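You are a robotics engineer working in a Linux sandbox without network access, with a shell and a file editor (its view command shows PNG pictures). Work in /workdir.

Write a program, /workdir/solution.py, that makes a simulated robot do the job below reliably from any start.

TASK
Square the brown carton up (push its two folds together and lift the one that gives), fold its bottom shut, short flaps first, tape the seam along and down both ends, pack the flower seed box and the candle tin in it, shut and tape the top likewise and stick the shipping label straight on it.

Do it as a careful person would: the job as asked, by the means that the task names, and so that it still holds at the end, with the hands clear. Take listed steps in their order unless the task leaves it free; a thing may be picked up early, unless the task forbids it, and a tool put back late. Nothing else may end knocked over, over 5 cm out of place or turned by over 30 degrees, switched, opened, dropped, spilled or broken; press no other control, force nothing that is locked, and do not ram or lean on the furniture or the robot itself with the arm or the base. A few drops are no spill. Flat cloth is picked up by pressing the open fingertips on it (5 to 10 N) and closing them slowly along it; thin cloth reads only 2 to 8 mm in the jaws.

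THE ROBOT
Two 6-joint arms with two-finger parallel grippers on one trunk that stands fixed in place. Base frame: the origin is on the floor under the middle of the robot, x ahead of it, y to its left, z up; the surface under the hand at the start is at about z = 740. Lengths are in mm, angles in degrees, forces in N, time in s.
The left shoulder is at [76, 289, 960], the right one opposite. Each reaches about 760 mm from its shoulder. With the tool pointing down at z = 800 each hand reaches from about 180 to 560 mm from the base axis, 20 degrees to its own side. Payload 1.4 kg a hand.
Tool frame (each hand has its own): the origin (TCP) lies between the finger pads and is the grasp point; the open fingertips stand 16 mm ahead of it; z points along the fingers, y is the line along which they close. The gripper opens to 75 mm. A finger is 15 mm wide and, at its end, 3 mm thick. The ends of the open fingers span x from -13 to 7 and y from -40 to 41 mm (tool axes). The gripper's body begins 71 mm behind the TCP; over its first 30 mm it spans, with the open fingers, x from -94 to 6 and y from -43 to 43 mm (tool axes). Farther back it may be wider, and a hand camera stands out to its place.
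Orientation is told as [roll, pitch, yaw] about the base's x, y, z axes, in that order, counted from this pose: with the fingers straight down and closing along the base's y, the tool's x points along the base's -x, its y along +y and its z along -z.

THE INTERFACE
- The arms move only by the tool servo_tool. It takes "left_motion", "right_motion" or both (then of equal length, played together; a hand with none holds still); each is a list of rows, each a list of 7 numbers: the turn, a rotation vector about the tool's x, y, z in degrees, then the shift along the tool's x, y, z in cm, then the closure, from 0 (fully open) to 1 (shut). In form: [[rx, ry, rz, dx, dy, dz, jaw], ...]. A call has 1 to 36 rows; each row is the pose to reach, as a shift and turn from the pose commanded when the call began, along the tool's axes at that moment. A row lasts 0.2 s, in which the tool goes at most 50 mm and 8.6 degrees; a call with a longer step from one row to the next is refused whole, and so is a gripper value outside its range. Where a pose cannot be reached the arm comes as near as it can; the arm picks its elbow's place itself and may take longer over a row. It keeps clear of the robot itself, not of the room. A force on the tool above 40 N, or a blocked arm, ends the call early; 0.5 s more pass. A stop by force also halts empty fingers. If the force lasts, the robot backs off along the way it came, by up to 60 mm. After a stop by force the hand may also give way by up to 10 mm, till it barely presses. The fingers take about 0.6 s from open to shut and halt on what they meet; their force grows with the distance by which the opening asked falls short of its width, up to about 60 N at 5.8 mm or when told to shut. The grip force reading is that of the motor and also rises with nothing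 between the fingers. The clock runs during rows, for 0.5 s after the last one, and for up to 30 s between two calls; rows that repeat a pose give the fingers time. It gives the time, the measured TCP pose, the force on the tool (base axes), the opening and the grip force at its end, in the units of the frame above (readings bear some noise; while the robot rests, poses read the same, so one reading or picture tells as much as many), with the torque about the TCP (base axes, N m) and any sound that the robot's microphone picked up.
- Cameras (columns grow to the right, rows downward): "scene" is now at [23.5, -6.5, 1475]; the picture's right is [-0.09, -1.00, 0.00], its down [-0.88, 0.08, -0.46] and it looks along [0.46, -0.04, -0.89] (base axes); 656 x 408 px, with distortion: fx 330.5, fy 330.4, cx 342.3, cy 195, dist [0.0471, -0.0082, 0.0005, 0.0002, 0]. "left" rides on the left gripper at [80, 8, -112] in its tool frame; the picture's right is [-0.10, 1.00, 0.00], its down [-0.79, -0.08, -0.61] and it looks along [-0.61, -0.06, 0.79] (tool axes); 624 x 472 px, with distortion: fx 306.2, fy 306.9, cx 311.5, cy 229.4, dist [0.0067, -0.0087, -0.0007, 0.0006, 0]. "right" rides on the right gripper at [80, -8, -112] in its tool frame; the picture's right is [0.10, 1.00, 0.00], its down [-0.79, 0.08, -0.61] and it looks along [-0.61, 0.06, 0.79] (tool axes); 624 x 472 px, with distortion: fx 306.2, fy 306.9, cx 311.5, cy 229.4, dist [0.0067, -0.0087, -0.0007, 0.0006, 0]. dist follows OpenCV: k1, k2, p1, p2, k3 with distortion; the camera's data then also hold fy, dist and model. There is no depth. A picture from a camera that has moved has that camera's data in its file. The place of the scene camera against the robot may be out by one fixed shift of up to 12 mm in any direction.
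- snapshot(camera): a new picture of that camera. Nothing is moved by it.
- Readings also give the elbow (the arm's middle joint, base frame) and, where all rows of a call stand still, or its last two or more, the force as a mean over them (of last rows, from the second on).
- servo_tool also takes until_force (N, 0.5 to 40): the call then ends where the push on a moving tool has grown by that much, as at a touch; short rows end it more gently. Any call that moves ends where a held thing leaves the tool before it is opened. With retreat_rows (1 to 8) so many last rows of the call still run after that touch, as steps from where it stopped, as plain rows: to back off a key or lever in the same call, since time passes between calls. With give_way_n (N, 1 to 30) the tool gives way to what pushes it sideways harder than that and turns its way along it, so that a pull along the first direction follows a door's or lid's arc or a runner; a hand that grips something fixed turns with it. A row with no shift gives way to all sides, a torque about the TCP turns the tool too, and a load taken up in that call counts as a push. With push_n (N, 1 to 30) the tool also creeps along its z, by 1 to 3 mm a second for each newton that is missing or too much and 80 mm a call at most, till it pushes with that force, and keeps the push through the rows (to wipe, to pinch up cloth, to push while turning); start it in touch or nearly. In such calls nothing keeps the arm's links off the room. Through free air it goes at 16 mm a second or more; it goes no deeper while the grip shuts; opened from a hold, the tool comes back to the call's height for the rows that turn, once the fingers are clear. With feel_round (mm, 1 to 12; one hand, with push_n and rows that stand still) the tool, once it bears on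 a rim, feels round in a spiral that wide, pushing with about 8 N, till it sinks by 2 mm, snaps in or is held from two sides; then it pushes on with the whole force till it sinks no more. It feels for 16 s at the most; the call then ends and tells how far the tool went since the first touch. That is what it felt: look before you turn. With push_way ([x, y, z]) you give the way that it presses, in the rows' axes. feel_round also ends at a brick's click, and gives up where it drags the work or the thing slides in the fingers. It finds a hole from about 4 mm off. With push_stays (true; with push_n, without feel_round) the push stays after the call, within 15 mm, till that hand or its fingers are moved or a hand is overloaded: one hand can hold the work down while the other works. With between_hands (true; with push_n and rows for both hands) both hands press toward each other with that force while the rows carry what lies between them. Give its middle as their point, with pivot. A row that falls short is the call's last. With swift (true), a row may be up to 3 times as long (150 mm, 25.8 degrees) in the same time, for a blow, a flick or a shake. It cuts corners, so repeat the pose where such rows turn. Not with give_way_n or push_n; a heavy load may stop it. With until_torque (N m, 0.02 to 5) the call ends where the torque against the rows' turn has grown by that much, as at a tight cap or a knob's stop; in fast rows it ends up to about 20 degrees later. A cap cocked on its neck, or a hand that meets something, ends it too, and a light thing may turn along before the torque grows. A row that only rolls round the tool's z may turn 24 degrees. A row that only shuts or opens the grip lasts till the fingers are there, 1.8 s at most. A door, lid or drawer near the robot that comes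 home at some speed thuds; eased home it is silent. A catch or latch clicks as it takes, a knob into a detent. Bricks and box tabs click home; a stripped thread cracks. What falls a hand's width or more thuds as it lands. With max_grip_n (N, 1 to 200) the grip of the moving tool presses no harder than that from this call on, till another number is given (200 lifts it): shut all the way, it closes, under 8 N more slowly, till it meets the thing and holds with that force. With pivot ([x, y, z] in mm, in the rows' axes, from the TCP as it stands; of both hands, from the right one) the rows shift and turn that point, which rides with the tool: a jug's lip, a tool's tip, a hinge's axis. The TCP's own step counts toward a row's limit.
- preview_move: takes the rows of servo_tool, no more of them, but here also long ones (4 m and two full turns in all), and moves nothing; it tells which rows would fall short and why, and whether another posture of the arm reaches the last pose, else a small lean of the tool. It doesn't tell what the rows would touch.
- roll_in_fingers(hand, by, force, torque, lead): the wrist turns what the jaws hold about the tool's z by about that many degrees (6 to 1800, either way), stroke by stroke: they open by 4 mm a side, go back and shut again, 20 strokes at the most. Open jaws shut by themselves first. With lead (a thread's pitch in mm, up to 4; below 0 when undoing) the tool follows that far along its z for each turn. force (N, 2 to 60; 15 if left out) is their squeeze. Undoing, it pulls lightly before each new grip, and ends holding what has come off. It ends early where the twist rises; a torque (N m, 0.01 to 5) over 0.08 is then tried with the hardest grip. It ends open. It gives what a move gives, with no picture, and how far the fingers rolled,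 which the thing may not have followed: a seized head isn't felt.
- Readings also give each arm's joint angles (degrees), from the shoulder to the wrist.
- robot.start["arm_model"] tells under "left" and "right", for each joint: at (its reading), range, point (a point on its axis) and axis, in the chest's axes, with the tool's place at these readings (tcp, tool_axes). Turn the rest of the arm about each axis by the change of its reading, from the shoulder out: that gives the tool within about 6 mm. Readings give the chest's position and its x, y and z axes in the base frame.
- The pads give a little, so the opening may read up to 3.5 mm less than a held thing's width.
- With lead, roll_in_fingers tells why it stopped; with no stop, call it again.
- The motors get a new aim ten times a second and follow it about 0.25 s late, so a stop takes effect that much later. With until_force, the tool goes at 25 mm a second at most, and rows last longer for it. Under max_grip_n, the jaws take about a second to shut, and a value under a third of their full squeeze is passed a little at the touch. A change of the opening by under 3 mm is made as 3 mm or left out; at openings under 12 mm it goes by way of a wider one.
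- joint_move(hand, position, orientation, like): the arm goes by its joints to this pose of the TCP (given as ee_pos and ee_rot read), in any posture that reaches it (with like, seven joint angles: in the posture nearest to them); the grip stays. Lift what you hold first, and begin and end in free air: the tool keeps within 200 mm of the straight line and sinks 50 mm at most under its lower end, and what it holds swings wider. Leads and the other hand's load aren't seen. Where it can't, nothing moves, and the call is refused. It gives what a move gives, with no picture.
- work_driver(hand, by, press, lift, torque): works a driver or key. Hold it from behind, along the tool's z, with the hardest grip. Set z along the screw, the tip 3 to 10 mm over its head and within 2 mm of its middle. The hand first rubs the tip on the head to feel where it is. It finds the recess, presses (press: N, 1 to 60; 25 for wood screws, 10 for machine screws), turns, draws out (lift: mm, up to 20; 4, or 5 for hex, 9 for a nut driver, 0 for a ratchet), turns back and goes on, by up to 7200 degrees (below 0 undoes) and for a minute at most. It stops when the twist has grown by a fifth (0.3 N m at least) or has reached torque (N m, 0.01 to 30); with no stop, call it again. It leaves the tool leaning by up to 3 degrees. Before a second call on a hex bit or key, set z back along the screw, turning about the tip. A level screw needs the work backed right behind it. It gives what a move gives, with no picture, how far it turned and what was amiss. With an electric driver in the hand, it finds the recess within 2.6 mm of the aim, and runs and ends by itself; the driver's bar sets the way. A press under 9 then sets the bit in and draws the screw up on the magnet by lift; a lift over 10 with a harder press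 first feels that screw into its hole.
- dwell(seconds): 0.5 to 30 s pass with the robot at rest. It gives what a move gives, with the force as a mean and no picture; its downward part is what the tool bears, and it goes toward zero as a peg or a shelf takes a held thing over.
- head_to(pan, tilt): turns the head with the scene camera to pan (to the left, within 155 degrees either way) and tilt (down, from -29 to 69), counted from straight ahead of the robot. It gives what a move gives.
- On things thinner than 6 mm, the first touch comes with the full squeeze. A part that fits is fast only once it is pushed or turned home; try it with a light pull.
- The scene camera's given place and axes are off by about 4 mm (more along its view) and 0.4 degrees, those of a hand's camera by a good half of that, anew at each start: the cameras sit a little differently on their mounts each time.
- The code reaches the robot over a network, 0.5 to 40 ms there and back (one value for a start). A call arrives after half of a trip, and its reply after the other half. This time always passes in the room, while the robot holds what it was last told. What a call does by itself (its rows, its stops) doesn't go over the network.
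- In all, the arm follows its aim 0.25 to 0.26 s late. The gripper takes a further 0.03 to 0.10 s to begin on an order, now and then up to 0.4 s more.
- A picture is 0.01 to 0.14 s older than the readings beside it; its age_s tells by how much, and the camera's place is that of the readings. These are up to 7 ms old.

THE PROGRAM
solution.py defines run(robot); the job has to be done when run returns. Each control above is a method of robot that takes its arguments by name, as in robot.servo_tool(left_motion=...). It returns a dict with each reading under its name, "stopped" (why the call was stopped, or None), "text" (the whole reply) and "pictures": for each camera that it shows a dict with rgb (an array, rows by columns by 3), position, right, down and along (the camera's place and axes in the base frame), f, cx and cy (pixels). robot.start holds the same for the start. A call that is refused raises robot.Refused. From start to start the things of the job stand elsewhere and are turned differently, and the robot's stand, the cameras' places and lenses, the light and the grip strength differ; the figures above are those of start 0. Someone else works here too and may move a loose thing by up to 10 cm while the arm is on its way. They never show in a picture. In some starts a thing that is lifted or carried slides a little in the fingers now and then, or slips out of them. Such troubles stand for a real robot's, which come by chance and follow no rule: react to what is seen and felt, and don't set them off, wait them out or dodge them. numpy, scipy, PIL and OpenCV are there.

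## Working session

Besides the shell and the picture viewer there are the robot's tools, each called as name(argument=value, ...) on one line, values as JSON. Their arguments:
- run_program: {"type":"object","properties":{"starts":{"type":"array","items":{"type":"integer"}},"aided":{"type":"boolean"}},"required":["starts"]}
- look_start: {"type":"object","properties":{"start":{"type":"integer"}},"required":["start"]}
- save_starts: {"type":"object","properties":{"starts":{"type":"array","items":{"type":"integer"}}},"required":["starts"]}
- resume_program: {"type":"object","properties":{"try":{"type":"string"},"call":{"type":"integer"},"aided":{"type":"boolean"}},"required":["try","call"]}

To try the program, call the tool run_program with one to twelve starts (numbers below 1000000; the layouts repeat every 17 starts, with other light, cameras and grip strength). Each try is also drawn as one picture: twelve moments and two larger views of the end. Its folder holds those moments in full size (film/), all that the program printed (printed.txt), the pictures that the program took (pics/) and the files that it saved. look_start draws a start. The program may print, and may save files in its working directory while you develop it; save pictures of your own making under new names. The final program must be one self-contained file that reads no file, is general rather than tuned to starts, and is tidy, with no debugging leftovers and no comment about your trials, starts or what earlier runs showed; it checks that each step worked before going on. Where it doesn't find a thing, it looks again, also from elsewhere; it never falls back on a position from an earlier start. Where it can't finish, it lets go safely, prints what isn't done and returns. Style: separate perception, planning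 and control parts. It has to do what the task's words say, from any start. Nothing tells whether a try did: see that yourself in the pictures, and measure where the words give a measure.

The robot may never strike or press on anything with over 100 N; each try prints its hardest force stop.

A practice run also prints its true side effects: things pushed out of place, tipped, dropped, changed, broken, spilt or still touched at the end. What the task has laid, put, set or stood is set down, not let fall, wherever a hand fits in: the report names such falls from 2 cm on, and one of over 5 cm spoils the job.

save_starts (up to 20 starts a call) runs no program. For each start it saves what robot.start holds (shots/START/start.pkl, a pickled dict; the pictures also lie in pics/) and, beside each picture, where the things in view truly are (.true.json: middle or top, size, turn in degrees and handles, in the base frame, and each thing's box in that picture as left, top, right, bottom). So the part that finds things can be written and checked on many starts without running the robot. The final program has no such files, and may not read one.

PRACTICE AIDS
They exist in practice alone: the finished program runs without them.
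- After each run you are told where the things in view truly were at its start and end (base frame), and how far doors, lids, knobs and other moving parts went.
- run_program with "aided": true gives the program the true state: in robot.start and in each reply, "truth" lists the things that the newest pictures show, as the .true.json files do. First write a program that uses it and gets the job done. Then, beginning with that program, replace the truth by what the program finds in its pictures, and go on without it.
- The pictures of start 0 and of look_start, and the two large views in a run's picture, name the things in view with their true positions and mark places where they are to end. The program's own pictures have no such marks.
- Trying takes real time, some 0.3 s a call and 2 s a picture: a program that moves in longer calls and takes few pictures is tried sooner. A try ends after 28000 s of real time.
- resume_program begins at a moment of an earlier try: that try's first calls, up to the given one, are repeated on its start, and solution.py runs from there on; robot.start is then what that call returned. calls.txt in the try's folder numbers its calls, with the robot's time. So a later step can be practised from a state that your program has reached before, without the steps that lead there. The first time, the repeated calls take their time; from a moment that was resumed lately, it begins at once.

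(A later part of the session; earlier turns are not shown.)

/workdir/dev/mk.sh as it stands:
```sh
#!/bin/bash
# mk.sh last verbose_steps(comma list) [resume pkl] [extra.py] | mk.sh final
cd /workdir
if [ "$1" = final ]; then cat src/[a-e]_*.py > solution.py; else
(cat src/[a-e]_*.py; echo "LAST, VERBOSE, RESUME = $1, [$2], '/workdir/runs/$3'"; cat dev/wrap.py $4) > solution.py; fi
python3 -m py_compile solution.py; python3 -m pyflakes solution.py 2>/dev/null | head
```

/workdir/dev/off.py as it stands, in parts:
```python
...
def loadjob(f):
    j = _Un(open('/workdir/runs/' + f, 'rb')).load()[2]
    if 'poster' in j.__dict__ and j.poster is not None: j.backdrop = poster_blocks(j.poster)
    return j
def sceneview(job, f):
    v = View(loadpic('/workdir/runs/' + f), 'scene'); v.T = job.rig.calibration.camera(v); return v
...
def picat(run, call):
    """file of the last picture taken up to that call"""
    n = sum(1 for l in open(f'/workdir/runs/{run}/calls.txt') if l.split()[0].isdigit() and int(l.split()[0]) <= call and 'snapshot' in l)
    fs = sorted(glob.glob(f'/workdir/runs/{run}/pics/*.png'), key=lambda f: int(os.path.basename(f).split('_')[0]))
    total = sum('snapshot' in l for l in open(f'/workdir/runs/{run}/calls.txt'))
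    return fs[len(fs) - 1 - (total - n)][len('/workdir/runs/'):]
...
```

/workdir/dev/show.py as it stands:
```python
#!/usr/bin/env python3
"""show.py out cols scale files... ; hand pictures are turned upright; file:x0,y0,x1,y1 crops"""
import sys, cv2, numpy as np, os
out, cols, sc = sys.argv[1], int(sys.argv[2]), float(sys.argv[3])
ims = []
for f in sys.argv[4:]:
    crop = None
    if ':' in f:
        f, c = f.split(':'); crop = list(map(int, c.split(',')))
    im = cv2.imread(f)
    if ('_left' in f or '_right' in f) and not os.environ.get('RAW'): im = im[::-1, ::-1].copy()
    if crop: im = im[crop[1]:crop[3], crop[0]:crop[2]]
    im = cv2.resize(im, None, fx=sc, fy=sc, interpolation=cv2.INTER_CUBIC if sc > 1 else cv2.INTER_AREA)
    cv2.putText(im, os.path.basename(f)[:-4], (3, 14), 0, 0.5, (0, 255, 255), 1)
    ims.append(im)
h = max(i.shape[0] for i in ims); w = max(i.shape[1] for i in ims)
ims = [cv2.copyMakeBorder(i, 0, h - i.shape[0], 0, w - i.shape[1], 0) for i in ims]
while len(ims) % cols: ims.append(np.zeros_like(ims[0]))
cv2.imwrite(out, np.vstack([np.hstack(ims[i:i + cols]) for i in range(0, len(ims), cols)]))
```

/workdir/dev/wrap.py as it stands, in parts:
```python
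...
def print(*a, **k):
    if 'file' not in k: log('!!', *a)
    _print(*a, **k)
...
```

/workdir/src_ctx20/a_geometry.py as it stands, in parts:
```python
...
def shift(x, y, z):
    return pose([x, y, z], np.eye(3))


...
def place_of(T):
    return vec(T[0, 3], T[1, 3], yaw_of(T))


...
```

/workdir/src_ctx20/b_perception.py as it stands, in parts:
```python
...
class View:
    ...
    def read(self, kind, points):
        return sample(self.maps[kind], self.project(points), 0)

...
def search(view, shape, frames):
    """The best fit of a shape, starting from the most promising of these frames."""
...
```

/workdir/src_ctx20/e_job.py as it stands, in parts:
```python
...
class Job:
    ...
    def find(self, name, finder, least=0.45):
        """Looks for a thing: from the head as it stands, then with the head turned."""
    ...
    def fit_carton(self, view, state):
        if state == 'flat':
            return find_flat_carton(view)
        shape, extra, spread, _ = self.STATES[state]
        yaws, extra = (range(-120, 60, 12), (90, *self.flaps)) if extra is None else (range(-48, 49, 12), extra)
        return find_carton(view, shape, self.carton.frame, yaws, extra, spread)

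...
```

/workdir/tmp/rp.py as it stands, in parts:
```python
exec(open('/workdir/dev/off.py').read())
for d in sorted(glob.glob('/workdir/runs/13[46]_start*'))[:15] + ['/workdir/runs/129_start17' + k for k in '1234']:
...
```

View /workdir/tmp/a.png

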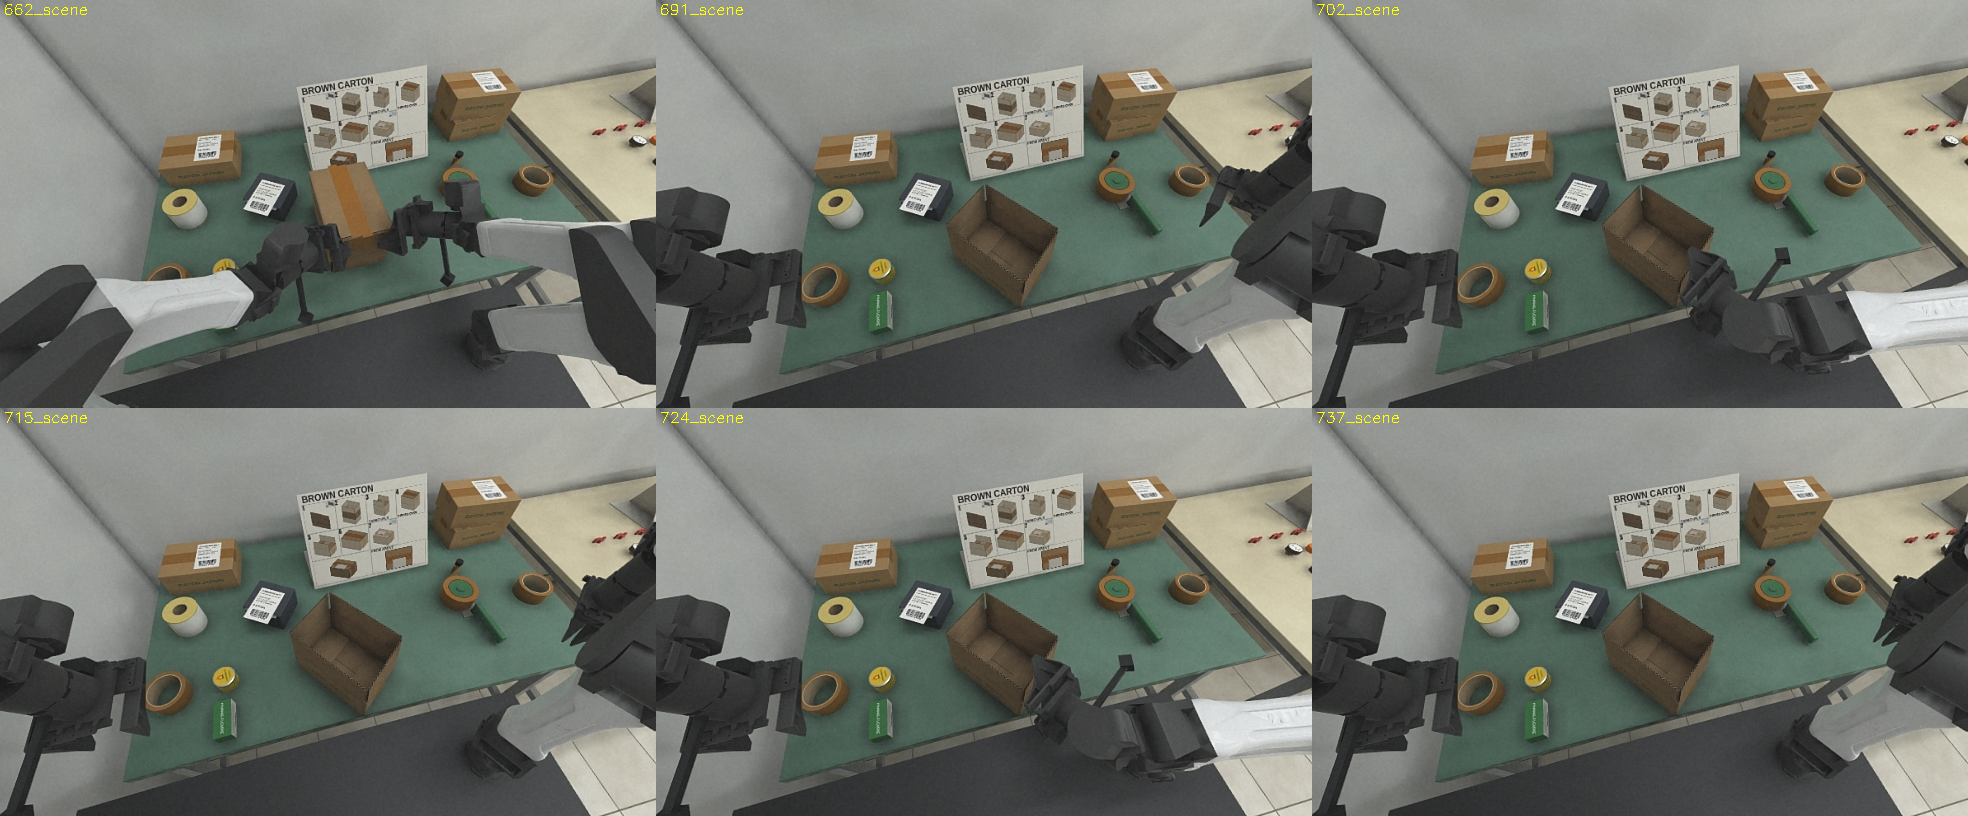

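```bash
cd /workdir && P=runs/145_start207/pics; ls $P/*.png | xargs -n1 basename | sort -n | tr '\n' ' '; grep -n -v "preview_move\|servo_tool" runs/145_start207/calls.txt | tail -62 | head -40 | tr '\n' ';'; dev/mk.sh 8 ""
```

```text
000_left.png 000_right.png 000_scene.png 007_scene.png 012_left.png 016_left.png 021_left.png 026_left.png 031_left.png 038_right.png 043_right.png 048_right.png 053_right.png 057_right.png 061_scene.png 074_left.png 080_left.png 101_scene.png 109_left.png 116_left.png 144_scene.png 155_left.png 161_left.png 189_scene.png 198_scene.png 212_scene.png 216_left.png 220_left.png 225_left.png 229_left.png 234_left.png 240_right.png 245_right.png 249_right.png 254_right.png 258_right.png 261_scene.png 285_scene.png 309_scene.png 322_scene.png 364_scene.png 373_scene.png 389_scene.png 398_scene.png 413_scene.png 422_scene.png 435_scene.png 442_scene.png 506_scene.png 515_scene.png 528_scene.png 535_scene.png 610_scene.png 619_right.png 625_right.png 654_scene.png 656_scene.png 658_scene.png 660_scene.png 662_scene.png 668_scene.png 683_scene.png 685_scene.png 687_scene.png 689_scene.png 696_left.png 703_scene.png 705_scene.png 707_scene.png 709_scene.png 716_left.png 723_scene.png 725_scene.png 727_scene.png 729_scene.png 736_left.png 743_scene.png 745_scene.png 747_scene.png 749_scene.png 751_scene.png 755_scene.png 770_scene.png 772_scene.png 774_scene.png 776_scene.png 783_left.png 617:617 696.0 s snapshot;618:618 698.2 s head_to;619:619 698.2 s snapshot;620:620 700.0 s head_to;621:621 700.0 s snapshot;622:622 701.9 s head_to;623:623 701.9 s snapshot;624:624 703.6 s head_to;625:625 703.6 s snapshot;626:626 705.2 s head_to;631:631 710.7 s snapshot;646:646 729.0 s snapshot;647:647 731.2 s head_to;648:648 731.2 s snapshot;649:649 732.9 s head_to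;650:650 732.9 s snapshot;651:651 734.8 s head_to;652:652 734.8 s snapshot;653:653 736.5 s head_to;658:658 741.5 s dwell;659:659 741.5 s snapshot;666:666 746.6 s snapshot;667:667 748.8 s head_to;668:668 748.8 s snapshot;669:669 750.5 s head_to;670:670 750.5 s snapshot;671:671 752.4 s head_to;672:672 752.4 s snapshot;673:673 754.0 s head_to;678:678 760.5 s dwell;679:679 760.5 s snapshot;686:686 765.2 s snapshot;687:687 767.4 s head_to;688:688 767.4 s snapshot;689:689 769.1 s head_to;690:690 769.1 s snapshot;691:691 771.0 s head_to;692:692 771.1 s snapshot;693:693 772.7 s head_to;698:698 779.2 s dwell;
```

run_program(starts=[207,208], aided=true)

```text
start 207: the program ran to its end; ended at 367 s after 299 calls; force stops 0; side effects: none; picture: runs/146_start207/film.png
truly, at the start (base frame, mm): brown carton middle [471.0, -235.0, 742.0], turned -85.0 degrees; flower seed box middle [350.0, -44.0, 760.0], turned -15.0 degrees; brown carton inside top [427.0, -239.0, 818.0], turned -85.0 degrees; candle tin middle [468.0, 21.0, 761.0], turned -20.0 degrees; shipping label middle [577.0, -19.0, 815.0], turned -89.0 degrees; brown carton left bottom flap middle [383.0, -208.0, 748.0], turned to 0.0 degrees (shut 90.0, open 0.0); brown carton front bottom flap middle [383.0, -243.0, 742.0], turned to 0.0 degrees (shut 90.0, open 0.0); spare tape roll middle [385.0, 305.0, 764.0], turned -90.0 degrees; brown carton left wall middle [468.0, -200.0, 748.0], turned to 2.0 degrees (shut 90.0, open 0.0); brown carton back bottom flap middle [396.0, -392.0, 751.0], turned to 0.0 degrees (shut 90.0, open 0.0); brown carton back wall middle [485.0, -384.0, 751.0], turned to 178.0 degrees (shut 90.0, open 0.0); brown carton left top flap middle [553.0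, -192.0, 748.0], turned to 0.0 degrees (shut 90.0, open 0.0); brown carton front top flap middle [560.0, -227.0, 742.0], turned to 0.0 degrees (shut 90.0, open 0.0); brown carton back top flap middle [573.0, -376.0, 751.0], turned to 0.0 degrees (shut 90.0, open 0.0); spare printer roll middle [605.0, 275.0, 780.0], turned -90.0 degrees; label feeder middle [603.0, -19.0, 777.0], turned -89.0 degrees
truly, at the end (base frame, mm): brown carton middle [375.0, -194.0, 742.0], turned -111.0 degrees; flower seed box middle [364.0, 192.0, 760.0], turned -119.0 degrees; brown carton inside top [333.0, -178.0, 818.0], turned -111.0 degrees; candle tin middle [283.0, 253.0, 761.0], turned 157.0 degrees; shipping label middle [577.0, -19.0, 815.0], turned -89.0 degrees; spare tape roll middle [385.0, 305.0, 764.0], turned -90.0 degrees; brown carton right bottom flap middle [256.0, -265.0, 818.0], turned to -0.0 degrees (shut 90.0, open 0.0); brown carton right wall middle [335.0, -295.0, 819.0], turned to 92.7 degrees (shut 90.0, open 0.0); brown carton right top flap middle [415.0, -326.0, 819.0], turned to -0.1 degrees (shut 90.0, open 0.0); brown carton back bottom flap middle [294.0, -156.0, 895.0], turned to 0.0 degrees (shut 90.0, open 0.0); brown carton back wall middle [377.0, -188.0, 895.0], turned to 87.3 degrees (shut 90.0, open 0.0); green tape gun middle [496.0, -627.0, 769.0], turned 3.0 degrees; brown carton back top flap middle [460.0, -220.0, 896.0], turned to -1.3 degrees (shut 90.0, open 0.0); brown carton left bottom flap middle [337.0, -56.0, 819.0], turned to 0.4 degrees (shut 90.0, open 0.0); brown carton front bottom flap middle [292.0, -162.0, 743.0], turned to 1.3 degrees (shut 90.0, open 0.0); spare printer roll middle [605.0, 275.0, 780.0], turned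 -90.0 degrees
truly, parts that move: brown carton left bottom flap turns from 90 (shut) to 0 (open) degrees: 0 at the start, 0 to 0.5 on the way, 0.4 at the end; brown carton front bottom flap turns from 90 (shut) to 0 (open) degrees: 0 at the start, -0.1 to 1.5 on the way, 1.3 at the end; brown carton left wall turns from 90 (shut) to 0 (open) degrees: 2 at the start, 2 to 135 on the way, 92.7 at the end; brown carton back bottom flap turns from 90 (shut) to 0 (open) degrees: 0 at the start, 0 to 0 on the way, 0 at the end; brown carton back wall turns from 90 (shut) to 0 (open) degrees: 178 at the start, 45 to 178 on the way, 87.3 at the end; brown carton left top flap turns from 90 (shut) to 0 (open) degrees: 0 at the start, 0 to 12.5 on the way, 1.3 at the end; brown carton front top flap turns from 90 (shut) to 0 (open) degrees: 0 at the start, 0 to 0 on the way, 0 at the end; brown carton back top flap turns from 90 (shut) to 0 (open) degrees: 0 at the start, -7.6 to 0.5 on the way, -1.3 at the end
[0:0] [1:6] [2:55] [3:55] [4:98] trouble: stopped in row 5 (left hand): the held thing left the tool
[5:173] [6:199] [7:246] end [299, 366.8]

start 208: the program ran to its end; ended at 316 s after 228 calls; force stops 0; side effects: none; picture: runs/146_start208/film.png
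truly, at the start (base frame, mm): brown carton middle [399.0, -160.0, 742.0], turned -95.0 degrees; flower seed box middle [315.0, 69.0, 760.0], turned 167.0 degrees; brown carton inside top [355.0, -156.0, 818.0], turned -95.0 degrees; candle tin middle [388.0, 216.0, 761.0], turned 12.0 degrees; shipping label middle [567.0, 91.0, 815.0], turned -122.0 degrees; brown carton left bottom flap middle [318.0, -117.0, 748.0], turned to 0.0 degrees (shut 90.0, open 0.0); brown carton front bottom flap middle [311.0, -152.0, 742.0], turned to 0.0 degrees (shut 90.0, open 0.0); brown carton left wall middle [402.0, -125.0, 748.0], turned to 2.0 degrees (shut 90.0, open 0.0); brown carton back bottom flap middle [297.0, -301.0, 751.0], turned to 0.0 degrees (shut 90.0, open 0.0); brown carton back wall middle [385.0, -310.0, 751.0], turned to 178.0 degrees (shut 90.0, open 0.0); brown carton left top flap middle [487.0, -133.0, 748.0], turned to 0.0 degrees (shut 90.0, open 0.0); spare tape roll middle [385.0, 355.0, 764.0], turned -90.0 degrees; brown carton front top flap middle [488.0, -169.0, 742.0], turned to 0.0 degrees (shut 90.0, open 0.0); label feeder middle [589.0, 77.0, 777.0], turned -122.0 degrees; brown carton back top flap middle [473.0, -318.0, 751.0], turned to 0.0 degrees (shut 90.0, open 0.0); spare printer roll middle [605.0, 325.0, 780.0], turned -90.0 degrees
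truly, at the end (base frame, mm): brown carton middle [398.0, -130.0, 742.0], turned -96.0 degrees; flower seed box middle [283.0, 221.0, 760.0], turned 81.0 degrees; brown carton inside top [354.0, -125.0, 818.0], turned -96.0 degrees; candle tin middle [388.0, 216.0, 761.0], turned 12.0 degrees; shipping label middle [567.0, 91.0, 815.0], turned -122.0 degrees; spare tape roll middle [385.0, 355.0, 764.0], turned -90.0 degrees; brown carton right bottom flap middle [303.0, -228.0, 818.0], turned to -0.0 degrees (shut 90.0, open 0.0); green tape gun middle [468.0, -521.0, 769.0], turned 5.0 degrees; brown carton left bottom flap middle [326.0, -6.0, 819.0], turned to -0.0 degrees (shut 90.0, open 0.0); brown carton left wall middle [411.0, -15.0, 819.0], turned to 92.7 degrees (shut 90.0, open 0.0); spare tape roll middle [465.0, -755.0, 764.0], turned -90.0 degrees; brown carton right top flap middle [472.0, -246.0, 818.0], turned to 0.0 degrees (shut 90.0, open 0.0); brown carton back bottom flap middle [311.0, -113.0, 895.0], turned to 0.0 degrees (shut 90.0, open 0.0)
truly, parts that move: brown carton left bottom flap turns from 90 (shut) to 0 (open) degrees: 0 at the start, 0 to 0 on the way, -0 at the end; brown carton front bottom flap turns from 90 (shut) to 0 (open) degrees: 0 at the start, 0 to 1.3 on the way, 1.3 at the end; brown carton left wall turns from 90 (shut) to 0 (open) degrees: 2 at the start, 2 to 135 on the way, 92.7 at the end; brown carton back bottom flap turns from 90 (shut) to 0 (open) degrees: 0 at the start, 0 to 0 on the way, 0 at the end; brown carton back wall turns from 90 (shut) to 0 (open) degrees: 178 at the start, 45 to 178 on the way, 87.3 at the end; brown carton left top flap turns from 90 (shut) to 0 (open) degrees: 0 at the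 start, 0 to 6.3 on the way, 1.3 at the end; brown carton front top flap turns from 90 (shut) to 0 (open) degrees: 0 at the start, 0 to 0 on the way, 0 at the end; brown carton back top flap turns from 90 (shut) to 0 (open) degrees: 0 at the start, -2.9 to 0 on the way, -1.3 at the end
[0:0] [1:6] [2:51] [3:51] [4:83] [5:83] [6:129] [7:175] end [228, 316.0]
```

```bash
cd /workdir && P=runs/145_start207/pics; python3 dev/show.py tmp/a.png 3 2.0 $P/610_scene.png:300,90,600,290 $P/654_scene.png:300,90,600,290 $P/658_scene.png:350,90,650,290 $P/660_scene.png:200,60,500,260 $P/662_scene.png:300,20,600,220; python3 dev/show.py tmp/b.png 3 1.0 $P/619_right.png $P/625_right.png $P/696_left.png;  sed -n 590,617p runs/145_start207/calls.txt | tr '\n' ';'
```

```text
(no output)
```

View /workdir/tmp/a.png

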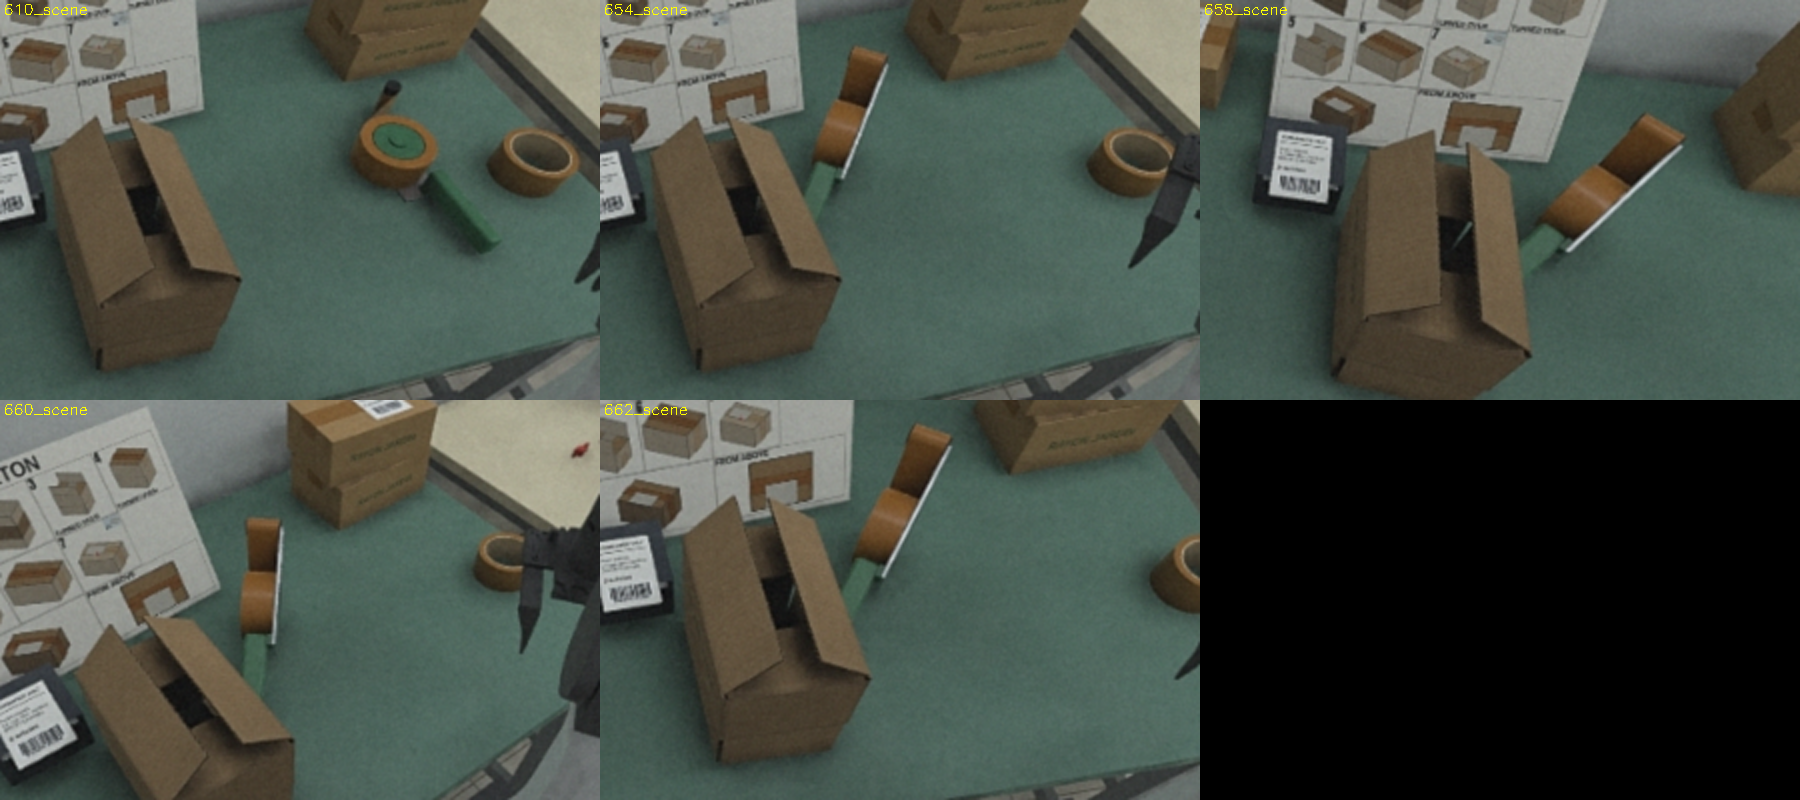

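```bash
cd /workdir && sed -n 385,480p src/c_planning.py; sed -n 1,250p src/d_control.py
```

```text
def flap_ease(arm, poses, obstacles):
    return comfort(arm, poses, hand_balls(35), obstacles)


def off_flap(arm, grip, obstacles):
    """The pose from which a flap is taken, and to which it is left."""
    return grip @ OFF_FLAP[flap_ease(arm, grip @ OFF_FLAP, obstacles).clip(max=12).argmax()]


def plan_lead(arms, start, place, grips, tall, obstacles):
    """The hand, its grip on a flap and the way by which the carton is best led to a place."""
    turn, plans = wrap(yaw_of(place) - yaw_of(start), 180), []
    for angle in [a for a in (turn, turn - math.copysign(180, turn)) if abs(a) < 120]:
        way = carton_way(start, pose(place[:3, 3], start[:3, :3] @ rz(angle)), obstacles)
        cramped = min(carton_room(way, obstacles) - 12, 0)
        poses = way @ np.array(grips)[:, None]
        for hand, arm in arms.items():
            ends = flap_ease(arm, poses[:, [0, -1], None] @ OFF_FLAP, tall).max(2)
            ease = np.c_[flap_ease(arm, poses, tall), ends].min(1)
            plans.append((ease.max() + cramped, hand, grips[ease.argmax()], way))
    return max(plans, key=lambda plan: plan[0])[1:]


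def pads(carton, x, z, tilt, out=0.0):
    """A pad of each hand on a long wall; the other fingers pass before the near end."""
    pitch = ry(np.interp(tilt, (35, 80), (42, 82)))
    return {hand: pad(carton, (x, side * (78.3 + out), z), pitch @ rz(-side * 42) @ aim(X, -Z), side * OPENING / 2)
            for hand, side in SIDE.items()}


TUMBLE = ((-88, 115, 35), (-88, 140, 38), (-88, 180, 48), (-88, 220, 62), (-80, 245, 75), (-20, 235, 80), (25, 210, 80), (25, 197, 80))

GUN_GRIP = pose((-52, -16.5, 22), dipped(0, 55))
OVER_GUN = shift(-18, 0, 78)
HANDLE_GRIPS = np.array([pose((x, -16.5, 24 + abs(roll) / 6), rx(roll) @ dipped(heading, pitch)) for roll in (0, 10, -10, 22, -22, 34, -34)
                         for x, heading, pitch in [*product((-60, -95, -130), (0,), (55, 70, 40, 85)), (-115, 180, 70), (-115, 180, 85)]])
GUN_BALLS = np.array([(x, -16.5, 29, 18) for x in (-140, -115, -90)] + [(105, -30, 29, 32), (141, -51, 15, 16), (141, -51, 43, 16)]
                     + [(39 + 30 * sincos(a)[0], 8 + 30 * sincos(a)[1], 29, 34) for a in range(0, 360, 60)], float)


def carried_balls(grip, balls):
    """Balls given in a thing's frame, in the frame of the tool that holds it with this grip."""
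    return np.c_[apply(inv(grip), balls[:, :3]), balls[:, 3]]


GUN_IN_HAND = np.vstack([hand_balls(21), carried_balls(GUN_GRIP, GUN_BALLS)])


def gun_pose(carton, grip, x, z, slope, y=0.0):
    """The gun upright in the plane of the seam, its roller at (x, y, z) and its handle sloping up toward the robot.
    At its steepest it is swung a little, so that its side plate clears the carton's edge."""
    R = rz(-0.75 * max(slope - FAR_SLOPE, 0)) @ ry(slope) @ rx(90)
    return carton @ pose(vec(x, y, z) - R @ ROLLER, R) @ grip


def slid_grip(grip, aside):
    """The grip that explains a roller which is that far to the side, by a small shift and a turn in the fingers."""
    slide = np.clip(aside / 2, -6, 6)
    turn = pose((0, 0, 0), ry(-math.degrees((aside - slide) / (ROLLER[0] - grip[0, 3]))))
    return inv(shift(*grip[:3, 3] + slide * Z) @ turn @ shift(*-grip[:3, 3])) @ grip


def rolling_way(*points):
    """Hand poses at the handle of a flipped gun, which moves and swings a little to the right as it is rolled over."""
    return np.array([pose((-86, -16.5 - aside, z), rz(-swing) @ rx(lean) @ dipped(0, 64)) for aside, swing, z, lean in points])


TO_HANDLE = rolling_way((-40, -5, 105, -58), (-40, -5, 75, -60), (-30, 0, 35, -64), (5, 0, 35, -64))
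ROLLING = rolling_way((8, 2, 50, -58), (12, 4, 70, -40), (18, 8, 86, -15), (25, 12, 88, 5), (32, 16, 86, 28), (40, 20, 68, 52),
                      (46, 22, 52, 65))
OFF_HANDLE = rolling_way((52, 24, 37, 65), (95, 30, 62, 62), (98, 30, 130, 45))


def rolling_place(arm, gun, obstacles):
    """The frame from which a flipped gun is best rolled over; its own, if that will do."""
    frames = np.array([gun, *[on_table(*place) for place in product(range(430, 571, 20), range(-600, -399, 25), range(-30, 11, 5))]])
    ease = comfort(arm, frames[:, None] @ np.vstack([TO_HANDLE, ROLLING[1::2], OFF_HANDLE]), hand_balls(55), obstacles).min(1)
    swept = np.array([[apply(frame @ pose((0, y, 0), rz(yaw)), GUN_BALLS[:, :3]) for y, yaw in ((10, 15), (-85, -28))] for frame in frames])
    ease = np.min([ease, *[(obstacle.distance(swept) - GUN_BALLS[:, 3]).min((1, 2)) for obstacle in obstacles]], 0)
    if ease[0] > np.clip(ease.max() - 12, 3, 8) and gun[0, 3] > 410:
        return gun
    if ease.max() < 7:
        raise OutOfReach('there is no room to turn the tape gun over')
    return frames[1 + np.argmax(ease[1:] - [0.01 * apart(gun, frame) for frame in frames[1:]])]


def straddle_pose(carton, hold, x, y, z):
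    """The open left hand with a fingertip on each long flap; a hold is a place on the seam, a heading and a pitch."""
    return fingertip(carton, (hold[0] + x, y, z), dipped(*hold[1:]))


def plan_slide(arms, start, goal, top, obstacles):
    """The hand that best slides the carton from one frame to another, and its pose on the carton's top."""
    plans = []
# ========================================================================================= control

class Arm:
    """State of one arm: what was commanded, what is read, and the calibration between them."""
    FRICTION = vec(0.2, 0.6, 0.6, 0.35, 0.35, 0.4)
    STIFFNESS = np.radians(vec(80, 80, 80, 10, 10, 10))

    def __init__(self, name, start):
        self.name = name
        self.model = self.told = ArmModel(start['arm_model'][name], np.array(start['chest position']))
        self.offset, self.trim = np.zeros(6), np.zeros(6)
        self.carry()
        self.update(start)
        self.forget()
        self.gap, self.gripping = self.width, False

    def update(self, reply):
        self.reading = pose(reply[f'{self.name}_ee_pos'], from_rpy(reply[f'{self.name}_ee_rot']))
        self.width = float(reply[f'{self.name}_grip_width'])

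    def calibrate(self, calibration):
        self.model, self.offset, _ = calibration.arm(self.name, calibration.x)
        self.goal = self.pose

    def carry(self, balls=NOTHING, load=(0, 0, 0, 0), point=(0, 0, 14)):
        """Tells the shape and the weight (place, N) of what the tool holds, and the point with which it pushes."""
        self.carried, self.load, self.point = balls, vec(*load), vec(*point)

    def forget(self):
        self.command, self.goal, self.lead, self.push = self.reading, self.pose, np.zeros(6), np.zeros(3)

    def learn(self):
        """Takes what the joints lack of their goals into the trim."""
        error = self.model.ik(self.goal) - self.q
        self.trim = np.clip(self.trim + 0.8 * error, -3, 3)
        self.lead = np.clip(self.lead + 1.5 * error, -self.FRICTION, self.FRICTION)

    def needed_push(self, way, most):
        """The push, mainly along a way, that would bring the tool's point to its goal against a steady resistance."""
        J = self.model.jacobian(self.q, self.point)
        compliance = J.T @ (J / self.STIFFNESS[:, None]) / (1000 * math.radians(1))
        force = self.push + 0.8 * np.linalg.solve(compliance, self.lag)
        aside = force - force @ way * way
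        along = self.push @ way + 0.8 * self.lag @ way / (way @ compliance @ way)
        return np.clip(along, 0, most) * way + aside * 3.5 / max(np.linalg.norm(aside), 3.5)

    @property
    def lag(self):
        return apply(self.goal, self.point) - apply(self.pose, self.point)

    @property
    def q(self):
        return self.told.ik(self.reading) + self.offset

    @property
    def pose(self):
        return self.model.fk(self.q)

    def as_obstacle(self):
        return OtherArm(self.model, self.q, self.width, self.carried)

    def commands(self, path, push):
        """What to command so that the tool truly follows the path, against its friction and a growing push."""
        before, out = self.model.ik(self.goal), []
        for q, force in zip(self.model.ik(np.array(path)), np.linspace(self.push, push, len(path) + 1)[1:]):
            self.lead = np.clip(self.lead + 3 * (q - before), -self.FRICTION, self.FRICTION)
            before = q
            torques = self.model.torques(q, force, self.point) + self.model.torques(q, self.load[3] * Z, self.load[:3])
            out.append(self.told.bent(q - self.offset + self.lead + self.trim + torques / self.STIFFNESS))
        self.goal, self.push = path[-1], np.array(push, float)
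        return list(self.told.fk(np.clip(out, self.told.lo + 1, self.told.hi - 1)))


class Rig:
    """Moves both arms along paths of true poses, and takes pictures."""

    def __init__(self, robot):
        self.robot = robot
        self.arm = {hand: Arm(hand, robot.start) for hand in HANDS}
        self.left, self.right = self.arm['left'], self.arm['right']
        self.calibration = Calibration({hand: arm.told for hand, arm in self.arm.items()})
        self.sounds = []

    def take(self, reply):
        self.sounds += str(reply.get('heard') or '').replace(',', ' ').split()
        for arm in self.arm.values():
            arm.update(reply)
        return reply

    def dwell(self, seconds):
        self.take(self.robot.dwell(seconds=seconds))

    def come_to_rest(self):
        for _ in range(5):
            before = [arm.reading for arm in self.arm.values()]
            self.dwell(0.5)
            if all(apart(T, arm.reading) < 0.8 for T, arm in zip(before, self.arm.values())):
                break

    def held_up(self, hand, by):
        """Tells whether a hand stays that far from its goal, also when it has stopped swinging."""
        if np.linalg.norm(self.arm[hand].lag) > by:
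            self.come_to_rest()
        return np.linalg.norm(self.arm[hand].lag) > by

    def look(self, camera='scene', with_loads=False):
        """Takes a picture and blanks the arms in it, and what they carry unless that is to be seen."""
        if camera in HANDS or with_loads:
            self.come_to_rest()
        picture = self.robot.snapshot(camera=camera)['pictures'][camera]
        view = View(picture, camera, self.arm[camera].reading if camera in HANDS else None)
        view.T = self.calibration.camera(view)
        for hand, arm in self.arm.items():
            view.hide(arm_solids(arm.model, arm.q, arm.width, NOTHING if with_loads else arm.carried, hand == camera))
        return view

    def send(self, commands, gaps, strict=False, **options):
        """Plays commanded poses. A strict move is left out if it would fall short."""
        before, rows = {hand: self.arm[hand].command for hand in commands}, []
        for i in range(len(next(iter(commands.values())))):
            parts = max(len(line(before[hand], path[i], 49, 8.4)) for hand, path in commands.items())
            rows += [{hand: (blend(before[hand], path[i], (k + 1) / parts), gaps[hand][i]) for hand, path in commands.items()}
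                     for k in range(parts)]
            before = {hand: path[i] for hand, path in commands.items()}
        for first in range(0, len(rows), 36):
            chunk = rows[first:first + 36]
            motions = {f'{hand}_motion': [self.row(hand, *row[hand]) for row in chunk] for hand in commands}
            forecast = self.robot.preview_move(**motions)['text']
            if strict and 'fall short' in forecast:
                for hand in commands:
                    self.arm[hand].goal = self.arm[hand].pose
                raise OutOfReach('an arm has no free way')
            for hand in commands:
                self.arm[hand].command, self.arm[hand].gap = chunk[-1][hand]
            reply = self.take(self.robot.servo_tool(**motions, **options))
            stopped = str(reply['stopped'] or '')
            let_go = re.search(r'row (\d+) \((\w+) hand\): the held thing left', stopped)
            harmless = not stopped or let_go and not self.arm[let_go[2]].gripping
            if let_go:
                self.arm[let_go[2]].gripping = False
            for hand in commands:
                if stopped or f'{hand} hand would fall short' in forecast or f'{hand} hand out of reach' in reply['text']:
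                    self.resync(hand, harmless)
            if not harmless:
                raise Trouble(stopped.split(';')[0])
            if stopped:
                rest = rows[first + int(let_go[1]) - 1:]
                return self.send(*[{hand: [row[hand][i] for row in rest] for hand in commands} for i in (0, 1)], **options)

    def row(self, hand, command, gap):
        step = inv(self.arm[hand].command) @ command
        return [float(x) for x in (*logr(step[:3, :3]), *step[:3, 3] / 10, np.clip(1 - gap / OPENING, 0, 1))]

    def resync(self, hand, keep_goal):
        """Makes the commanded pose known again after a move that did not end as told."""
        arm = self.arm[hand]
        goal, push = arm.goal, arm.push
        arm.forget()
        try:
            self.take(self.robot.joint_move(hand=hand, position=arm.command[:3, 3].tolist(),
                                            orientation=to_rpy(arm.command[:3, :3]).tolist()))
        except self.robot.Refused:
            pass
        if keep_goal:
            arm.goal, arm.push = goal, push

    def play(self, paths, gaps=None, push=None, **options):
        """Follows one true pose a row with each hand."""
        n = max(len(path) for path in paths.values())
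        commands, opening = {}, {}
        for hand, path in paths.items():
            arm = self.arm[hand]
            commands[hand] = arm.commands(list(path) + [path[-1]] * (n - len(path)), (push or {}).get(hand, arm.push))
            opening[hand] = np.broadcast_to((gaps or {}).get(hand, arm.gap), n)
        self.send(commands, opening, **options)

    def move(self, goals, step=40.0, turn=7.0, rows=0, gaps=None, push=None):
        """Straight lines to a pose, or through a list of poses, for each hand."""
        paths = {}
        for hand, stops in goals.items():
            before, paths[hand] = self.arm[hand].goal, []
            for T in stops if isinstance(stops, list) else [stops]:
                paths[hand] += line(before, T, step, turn, rows)
                before = T
        self.play(paths, gaps, push)

    def press(self, rows=3, **forces):
        """Changes the hands' pushes where they stand."""
        self.play({hand: [self.arm[hand].goal] * rows for hand in forces}, push=forces)

    def travel(self, hand, goal, obstacles, gap=None, gentle=False):
        """Goes to a pose through free air."""
        arm = self.arm[hand]
        gap = arm.gap if gap is None else gap
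        balls = np.vstack([hand_balls(max(gap, arm.width)), arm.carried])
        obstacles = [*obstacles, *BODY, self.arm[OTHER[hand]].as_obstacle()]
        for margin in (25, 45, 70):
            way, miss = find_route(arm, arm.model.ik(arm.goal), arm.model.ik(goal), balls, obstacles, margin)
            if miss > margin:
                break
            try:
                rows = rows_along(arm.model, way, *((25, 5) if gentle else (40, 7)))
                self.play({hand: rows}, {hand: gap}, {hand: 0 * Z}, strict=True)
            except OutOfReach:
                continue
            if self.held_up(hand, 18):
                arm.trim = np.zeros(6)
                self.resync(hand, False)
                self.move({hand: goal}, 10)
            return
        raise OutOfReach(f'the {hand} arm has no free way')

    def settle(self, *hands, tries=3):
        """Trims the commands till the hands are at their goals; for free air only."""
        before = {self.arm[hand]: (self.arm[hand].lag, self.arm[hand].trim) for hand in hands}
        for count in range(tries):
            off = [arm for arm in before if np.linalg.norm(arm.lag) > 1.5]
            if not off:
                break
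            for arm in off:
                arm.learn()
            self.play({arm.name: [arm.goal] for arm in off})
            for arm, (lag, trim) in before.items():
                if count and np.linalg.norm(arm.lag) > 12 and arm.lag @ lag > 0.8 * lag @ lag:
                    arm.trim = trim
                    raise Trouble(f'the {arm.name} hand is held up by something')

    def creep(self, hand, path):
        """Follows a way in free air and trims the commands as it goes, so that the joints' friction does not turn round."""
        for goal in path[:-1]:
            self.play({hand: [goal] * 2})
            self.arm[hand].learn()
        self.play({hand: [path[-1]] * 2})

    def insist(self, ways, most, balanced=dict):
        """Pushes harder along these ways till the hands are at their goals."""
        for _ in range(3):
            if max(np.linalg.norm(self.arm[hand].lag) for hand in ways) > 4:
                self.press(2, **balanced({hand: self.arm[hand].needed_push(way, most) for hand, way in ways.items()}))

    def jaws(self, hand, gap, rows=4, **options):
        self.arm[hand].gripping = False
        self.send({hand: [self.arm[hand].command] * rows}, {hand: [gap] * rows}, **options)

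    def grip(self, hand, force):
        self.jaws(hand, 0, 7, max_grip_n=force)
        self.arm[hand].gripping = True
        return self.arm[hand].width
```

```bash
cd /workdir
cat dev/ed.py; cat dev/x_sync0.py; grep snapshot runs/145_start207/calls.txt | sed -n 36,52p | tr '\n' ';'; echo; grep -h "find tape gun" runs/1[2-4]*/log.txt | awk '{for(i=1;i<=NF;i++) if($i ~ /^q/) print $(i-1), $i}' | sort | uniq -c | tr '\n' ';'; grep -n "tumbled" runs/1[2-4]*/log.txt | wc -l; sed -n '/== step 11/,/== step 12/p' runs/13[0-9]_start*/log.txt | grep -v "pic\|TOUCH" | head -20
```

```text
def sub(f,a,b,n=1):
    s=open(f).read(); assert s.count(a)>=1,(f,a); assert n==0 or s.count(a)==n,(a,s.count(a)); open(f,'w').write(s.replace(a,b))
def between(f,a,b,new):
    s=open(f).read(); i=s.index(a); j=s.index(b,i+1); open(f,'w').write(s[:i]+new+s[j:])
A,B,C,D,E=['/workdir/src/'+x for x in ('a_geometry.py','b_perception.py','c_planning.py','d_control.py','e_job.py')]
W='/workdir/dev/wrap.py'
def fixup(job):
    job.rig.take(job.rig.robot.start); job.view = None
    for h in HANDS: job.rig.resync(h, False); job.rig.arm[h].gap = job.rig.arm[h].width
279 339.4 s snapshot;292 350.5 s snapshot;332 401.6 s snapshot;341 413.0 s snapshot;356 435.4 s snapshot;365 446.2 s snapshot;380 468.4 s snapshot;389 479.8 s snapshot;402 496.0 s snapshot;409 507.1 s snapshot;471 565.1 s snapshot;480 575.1 s snapshot;493 593.5 s snapshot;500 604.6 s snapshot;574 654.6 s snapshot;583 663.0 s snapshot;589 666.1 s snapshot;
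      1 [0.] q0.62;      1 [0.] q0.65;      3 [0.] q0.68;      2 [0.] q0.69;     11 [0.] q0.70;     21 [0.] q0.71;     17 [0.] q0.72;     11 [0.] q0.73;     17 [0.] q0.74;     24 [0.] q0.75;      6 [0.] q0.76;      4 [0.] q0.77;      2 [0.] q0.78;      2 [1.] q0.53;      4 [1.] q0.54;      1 [1.] q0.63;      1 [1.] q0.68;      1 [1.] q0.69;      2 [1.] q0.70;      3 [1.] q0.71;      5 [1.] q0.72;      4 [] q0.48;      2 [] q0.52;      2 [] q0.53;      4 [] q0.54;      1 [] q0.55;      1 [] q0.60;      1 [] q0.66;      2 [] q0.67;      4 [] q0.69;      5 [] q0.70;     10 [] q0.71;     12 [] q0.72;     10 [] q0.73;     19 [] q0.74;     21 [] q0.75;     11 [] q0.76;      3 [] q0.77;      1 [] q0.78;0
662 688s == step 11 turn the carton over
662 688s find carton [ 428.5 -130.7   -0.9] [90. 88. 85. 87.] q0.96
664 693s held_up 1,1,0
666 696s held_up -2,-1,-3
673 700s   refit q0.96 d1
699 720s held_up -2,1,-1
701 723s held_up 1,0,-2
702 723s tape length -149
702 723s find carton [ 465.1 -130.4   -1.2] [] q0.87
704 731s held_up -1,1,-1
713 734s   refit q0.90 d1
717 740s grip right 3.3 16.0 -3,-5,-15
729 758s held_up 0,-2,-4
730 758s find carton [384.9 -42.7 -90.7] [92.  2.  2.  2.] q0.93
730 758s observe upright
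730 758s == step 12 pack the flower seed box
572 614s == step 11 turn the carton over
572 614s find carton [ 431.9 -133.7    0.6] [88. 89. 85. 89.] q0.91
574 619s held_up 2,-1,3
576 622s held_up 0,2,2
```

```bash
cd /workdir && cat > tmp/t1.py <<'EOF'
exec(open('/workdir/dev/off.py').read())
import re
cases=[]
for f in sorted(glob.glob('/workdir/runs/1*/log.txt')):
    run=f.split('/')[-2]
    if not os.path.exists(f'/workdir/runs/{run}/state11.pkl') or not os.path.exists(f'/workdir/runs/{run}/state0.pkl'): continue
    s=open(f).read(); s=s[s.find('== step 11'):s.find('== step 12')]
    m=re.search(r'(\d+) \d+s find carton \[.*?\] \[\] q',s)
    if m: cases.append((run+'/state11.pkl',picat(run,int(m[1]))))
cases=cases[-26:]+[('146_start208/state8.pkl','145_start208/pics/691_scene.png')]
for pk,pic in cases:
    job=loadjob(pk); v=sceneview(job,pic); job.flaps=(0,0,0); job.carton.frame=job.places.bottom_along@shift(35,0,0)
    a,b=job.fit_carton(v,'tumbled'),job.fit_carton(v,'upright')
    print(pic[:14],f'tumbled {a.pixels:.0f} q{a.quality:.2f}  upright {b.pixels:.0f} q{b.quality:.2f} ratio {b.pixels/a.pixels:.3f}',place_of(b.frame),flush=True)
EOF
timeout 560 python3 tmp/t1.py
```

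```text
127_start162/p tumbled 7406 q0.84  upright 7411 q0.85 ratio 1.001 [ 455.5 -131.3   -0.3]
127_start167/p tumbled 4634 q0.82  upright 4661 q0.83 ratio 1.006 [ 461.1 -126.    -0.3]
129_start164/p tumbled 6138 q0.78  upright 6120 q0.77 ratio 0.997 [ 460.6 -141.     0.7]
129_start165/p tumbled 6531 q0.85  upright 6517 q0.84 ratio 0.998 [ 460.8 -119.6    1.4]
129_start166/p tumbled 8473 q0.87  upright 8435 q0.84 ratio 0.996 [ 458.3 -156.4   -0.5]
129_start168/p tumbled 5074 q0.83  upright 5092 q0.83 ratio 1.004 [ 462.  -140.1   -5.9]
129_start171/p tumbled 7326 q0.85  upright 7332 q0.85 ratio 1.001 [ 453.4 -127.2   -0.8]
129_start172/p tumbled 9034 q0.83  upright 9004 q0.82 ratio 0.997 [ 458.9 -134.5   -0.5]
129_start173/p tumbled 7225 q0.86  upright 7171 q0.84 ratio 0.993 [ 436.3 -162.3    0.4]
129_start174/p tumbled 6895 q0.83  upright 6902 q0.84 ratio 1.001 [ 462.2 -129.3    0.1]
134_start175/p tumbled 8693 q0.87  upright 8669 q0.86 ratio 0.997 [ 453.1 -130.1   -1.9]
134_start176/p tumbled 8551 q0.80  upright 8582 q0.82 ratio 1.004 [ 455.  -128.3   -0.3]
134_start177/p tumbled 5392 q0.83  upright 5406 q0.83 ratio 1.003 [ 458.4 -128.4   -0. ]
134_start178/p tumbled 6749 q0.86  upright 6757 q0.86 ratio 1.001 [ 456.5 -128.4    0.4]
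134_start179/p tumbled 5716 q0.83  upright 5704 q0.82 ratio 0.998 [ 487.7 -136.     0.7]
134_start180/p tumbled 7457 q0.78  upright 7433 q0.77 ratio 0.997 [ 465.2 -140.1    0.9]
134_start181/p tumbled 7409 q0.81  upright 7412 q0.82 ratio 1.001 [ 456.9 -132.2   -1.8]
134_start182/p tumbled 6938 q0.85  upright 6952 q0.86 ratio 1.002 [ 447.7 -139.8   -1.7]
134_start183/p tumbled 7794 q0.82  upright 7762 q0.80 ratio 0.996 [ 466.3 -157.4    0.4]
134_start184/p tumbled 6168 q0.82  upright 6188 q0.83 ratio 1.003 [ 458.9 -133.1   -0.9]
136_start175/p tumbled 8732 q0.89  upright 8659 q0.87 ratio 0.992 [ 453.6 -131.2    0.7]
136_start184/p tumbled 5989 q0.84  upright 6010 q0.84 ratio 1.003 [428.2 -88.4 -18.3]
136_start185/p tumbled 6189 q0.83  upright 6214 q0.83 ratio 1.004 [ 456.8 -133.9   -1.5]
136_start186/p tumbled 9178 q0.82  upright 9155 q0.81 ratio 0.997 [ 444.5 -148.6   -1.4]
136_start187/p tumbled 4949 q0.84  upright 4939 q0.83 ratio 0.998 [ 465.9 -135.1    0.6]
136_start201/p tumbled 5948 q0.80  upright 5987 q0.81 ratio 1.007 [ 460.7 -133.2   -1.1]
145_start208/p tumbled 6157 q0.67  upright 7219 q0.93 ratio 1.173 [ 351.3 -102.    38.3]
```

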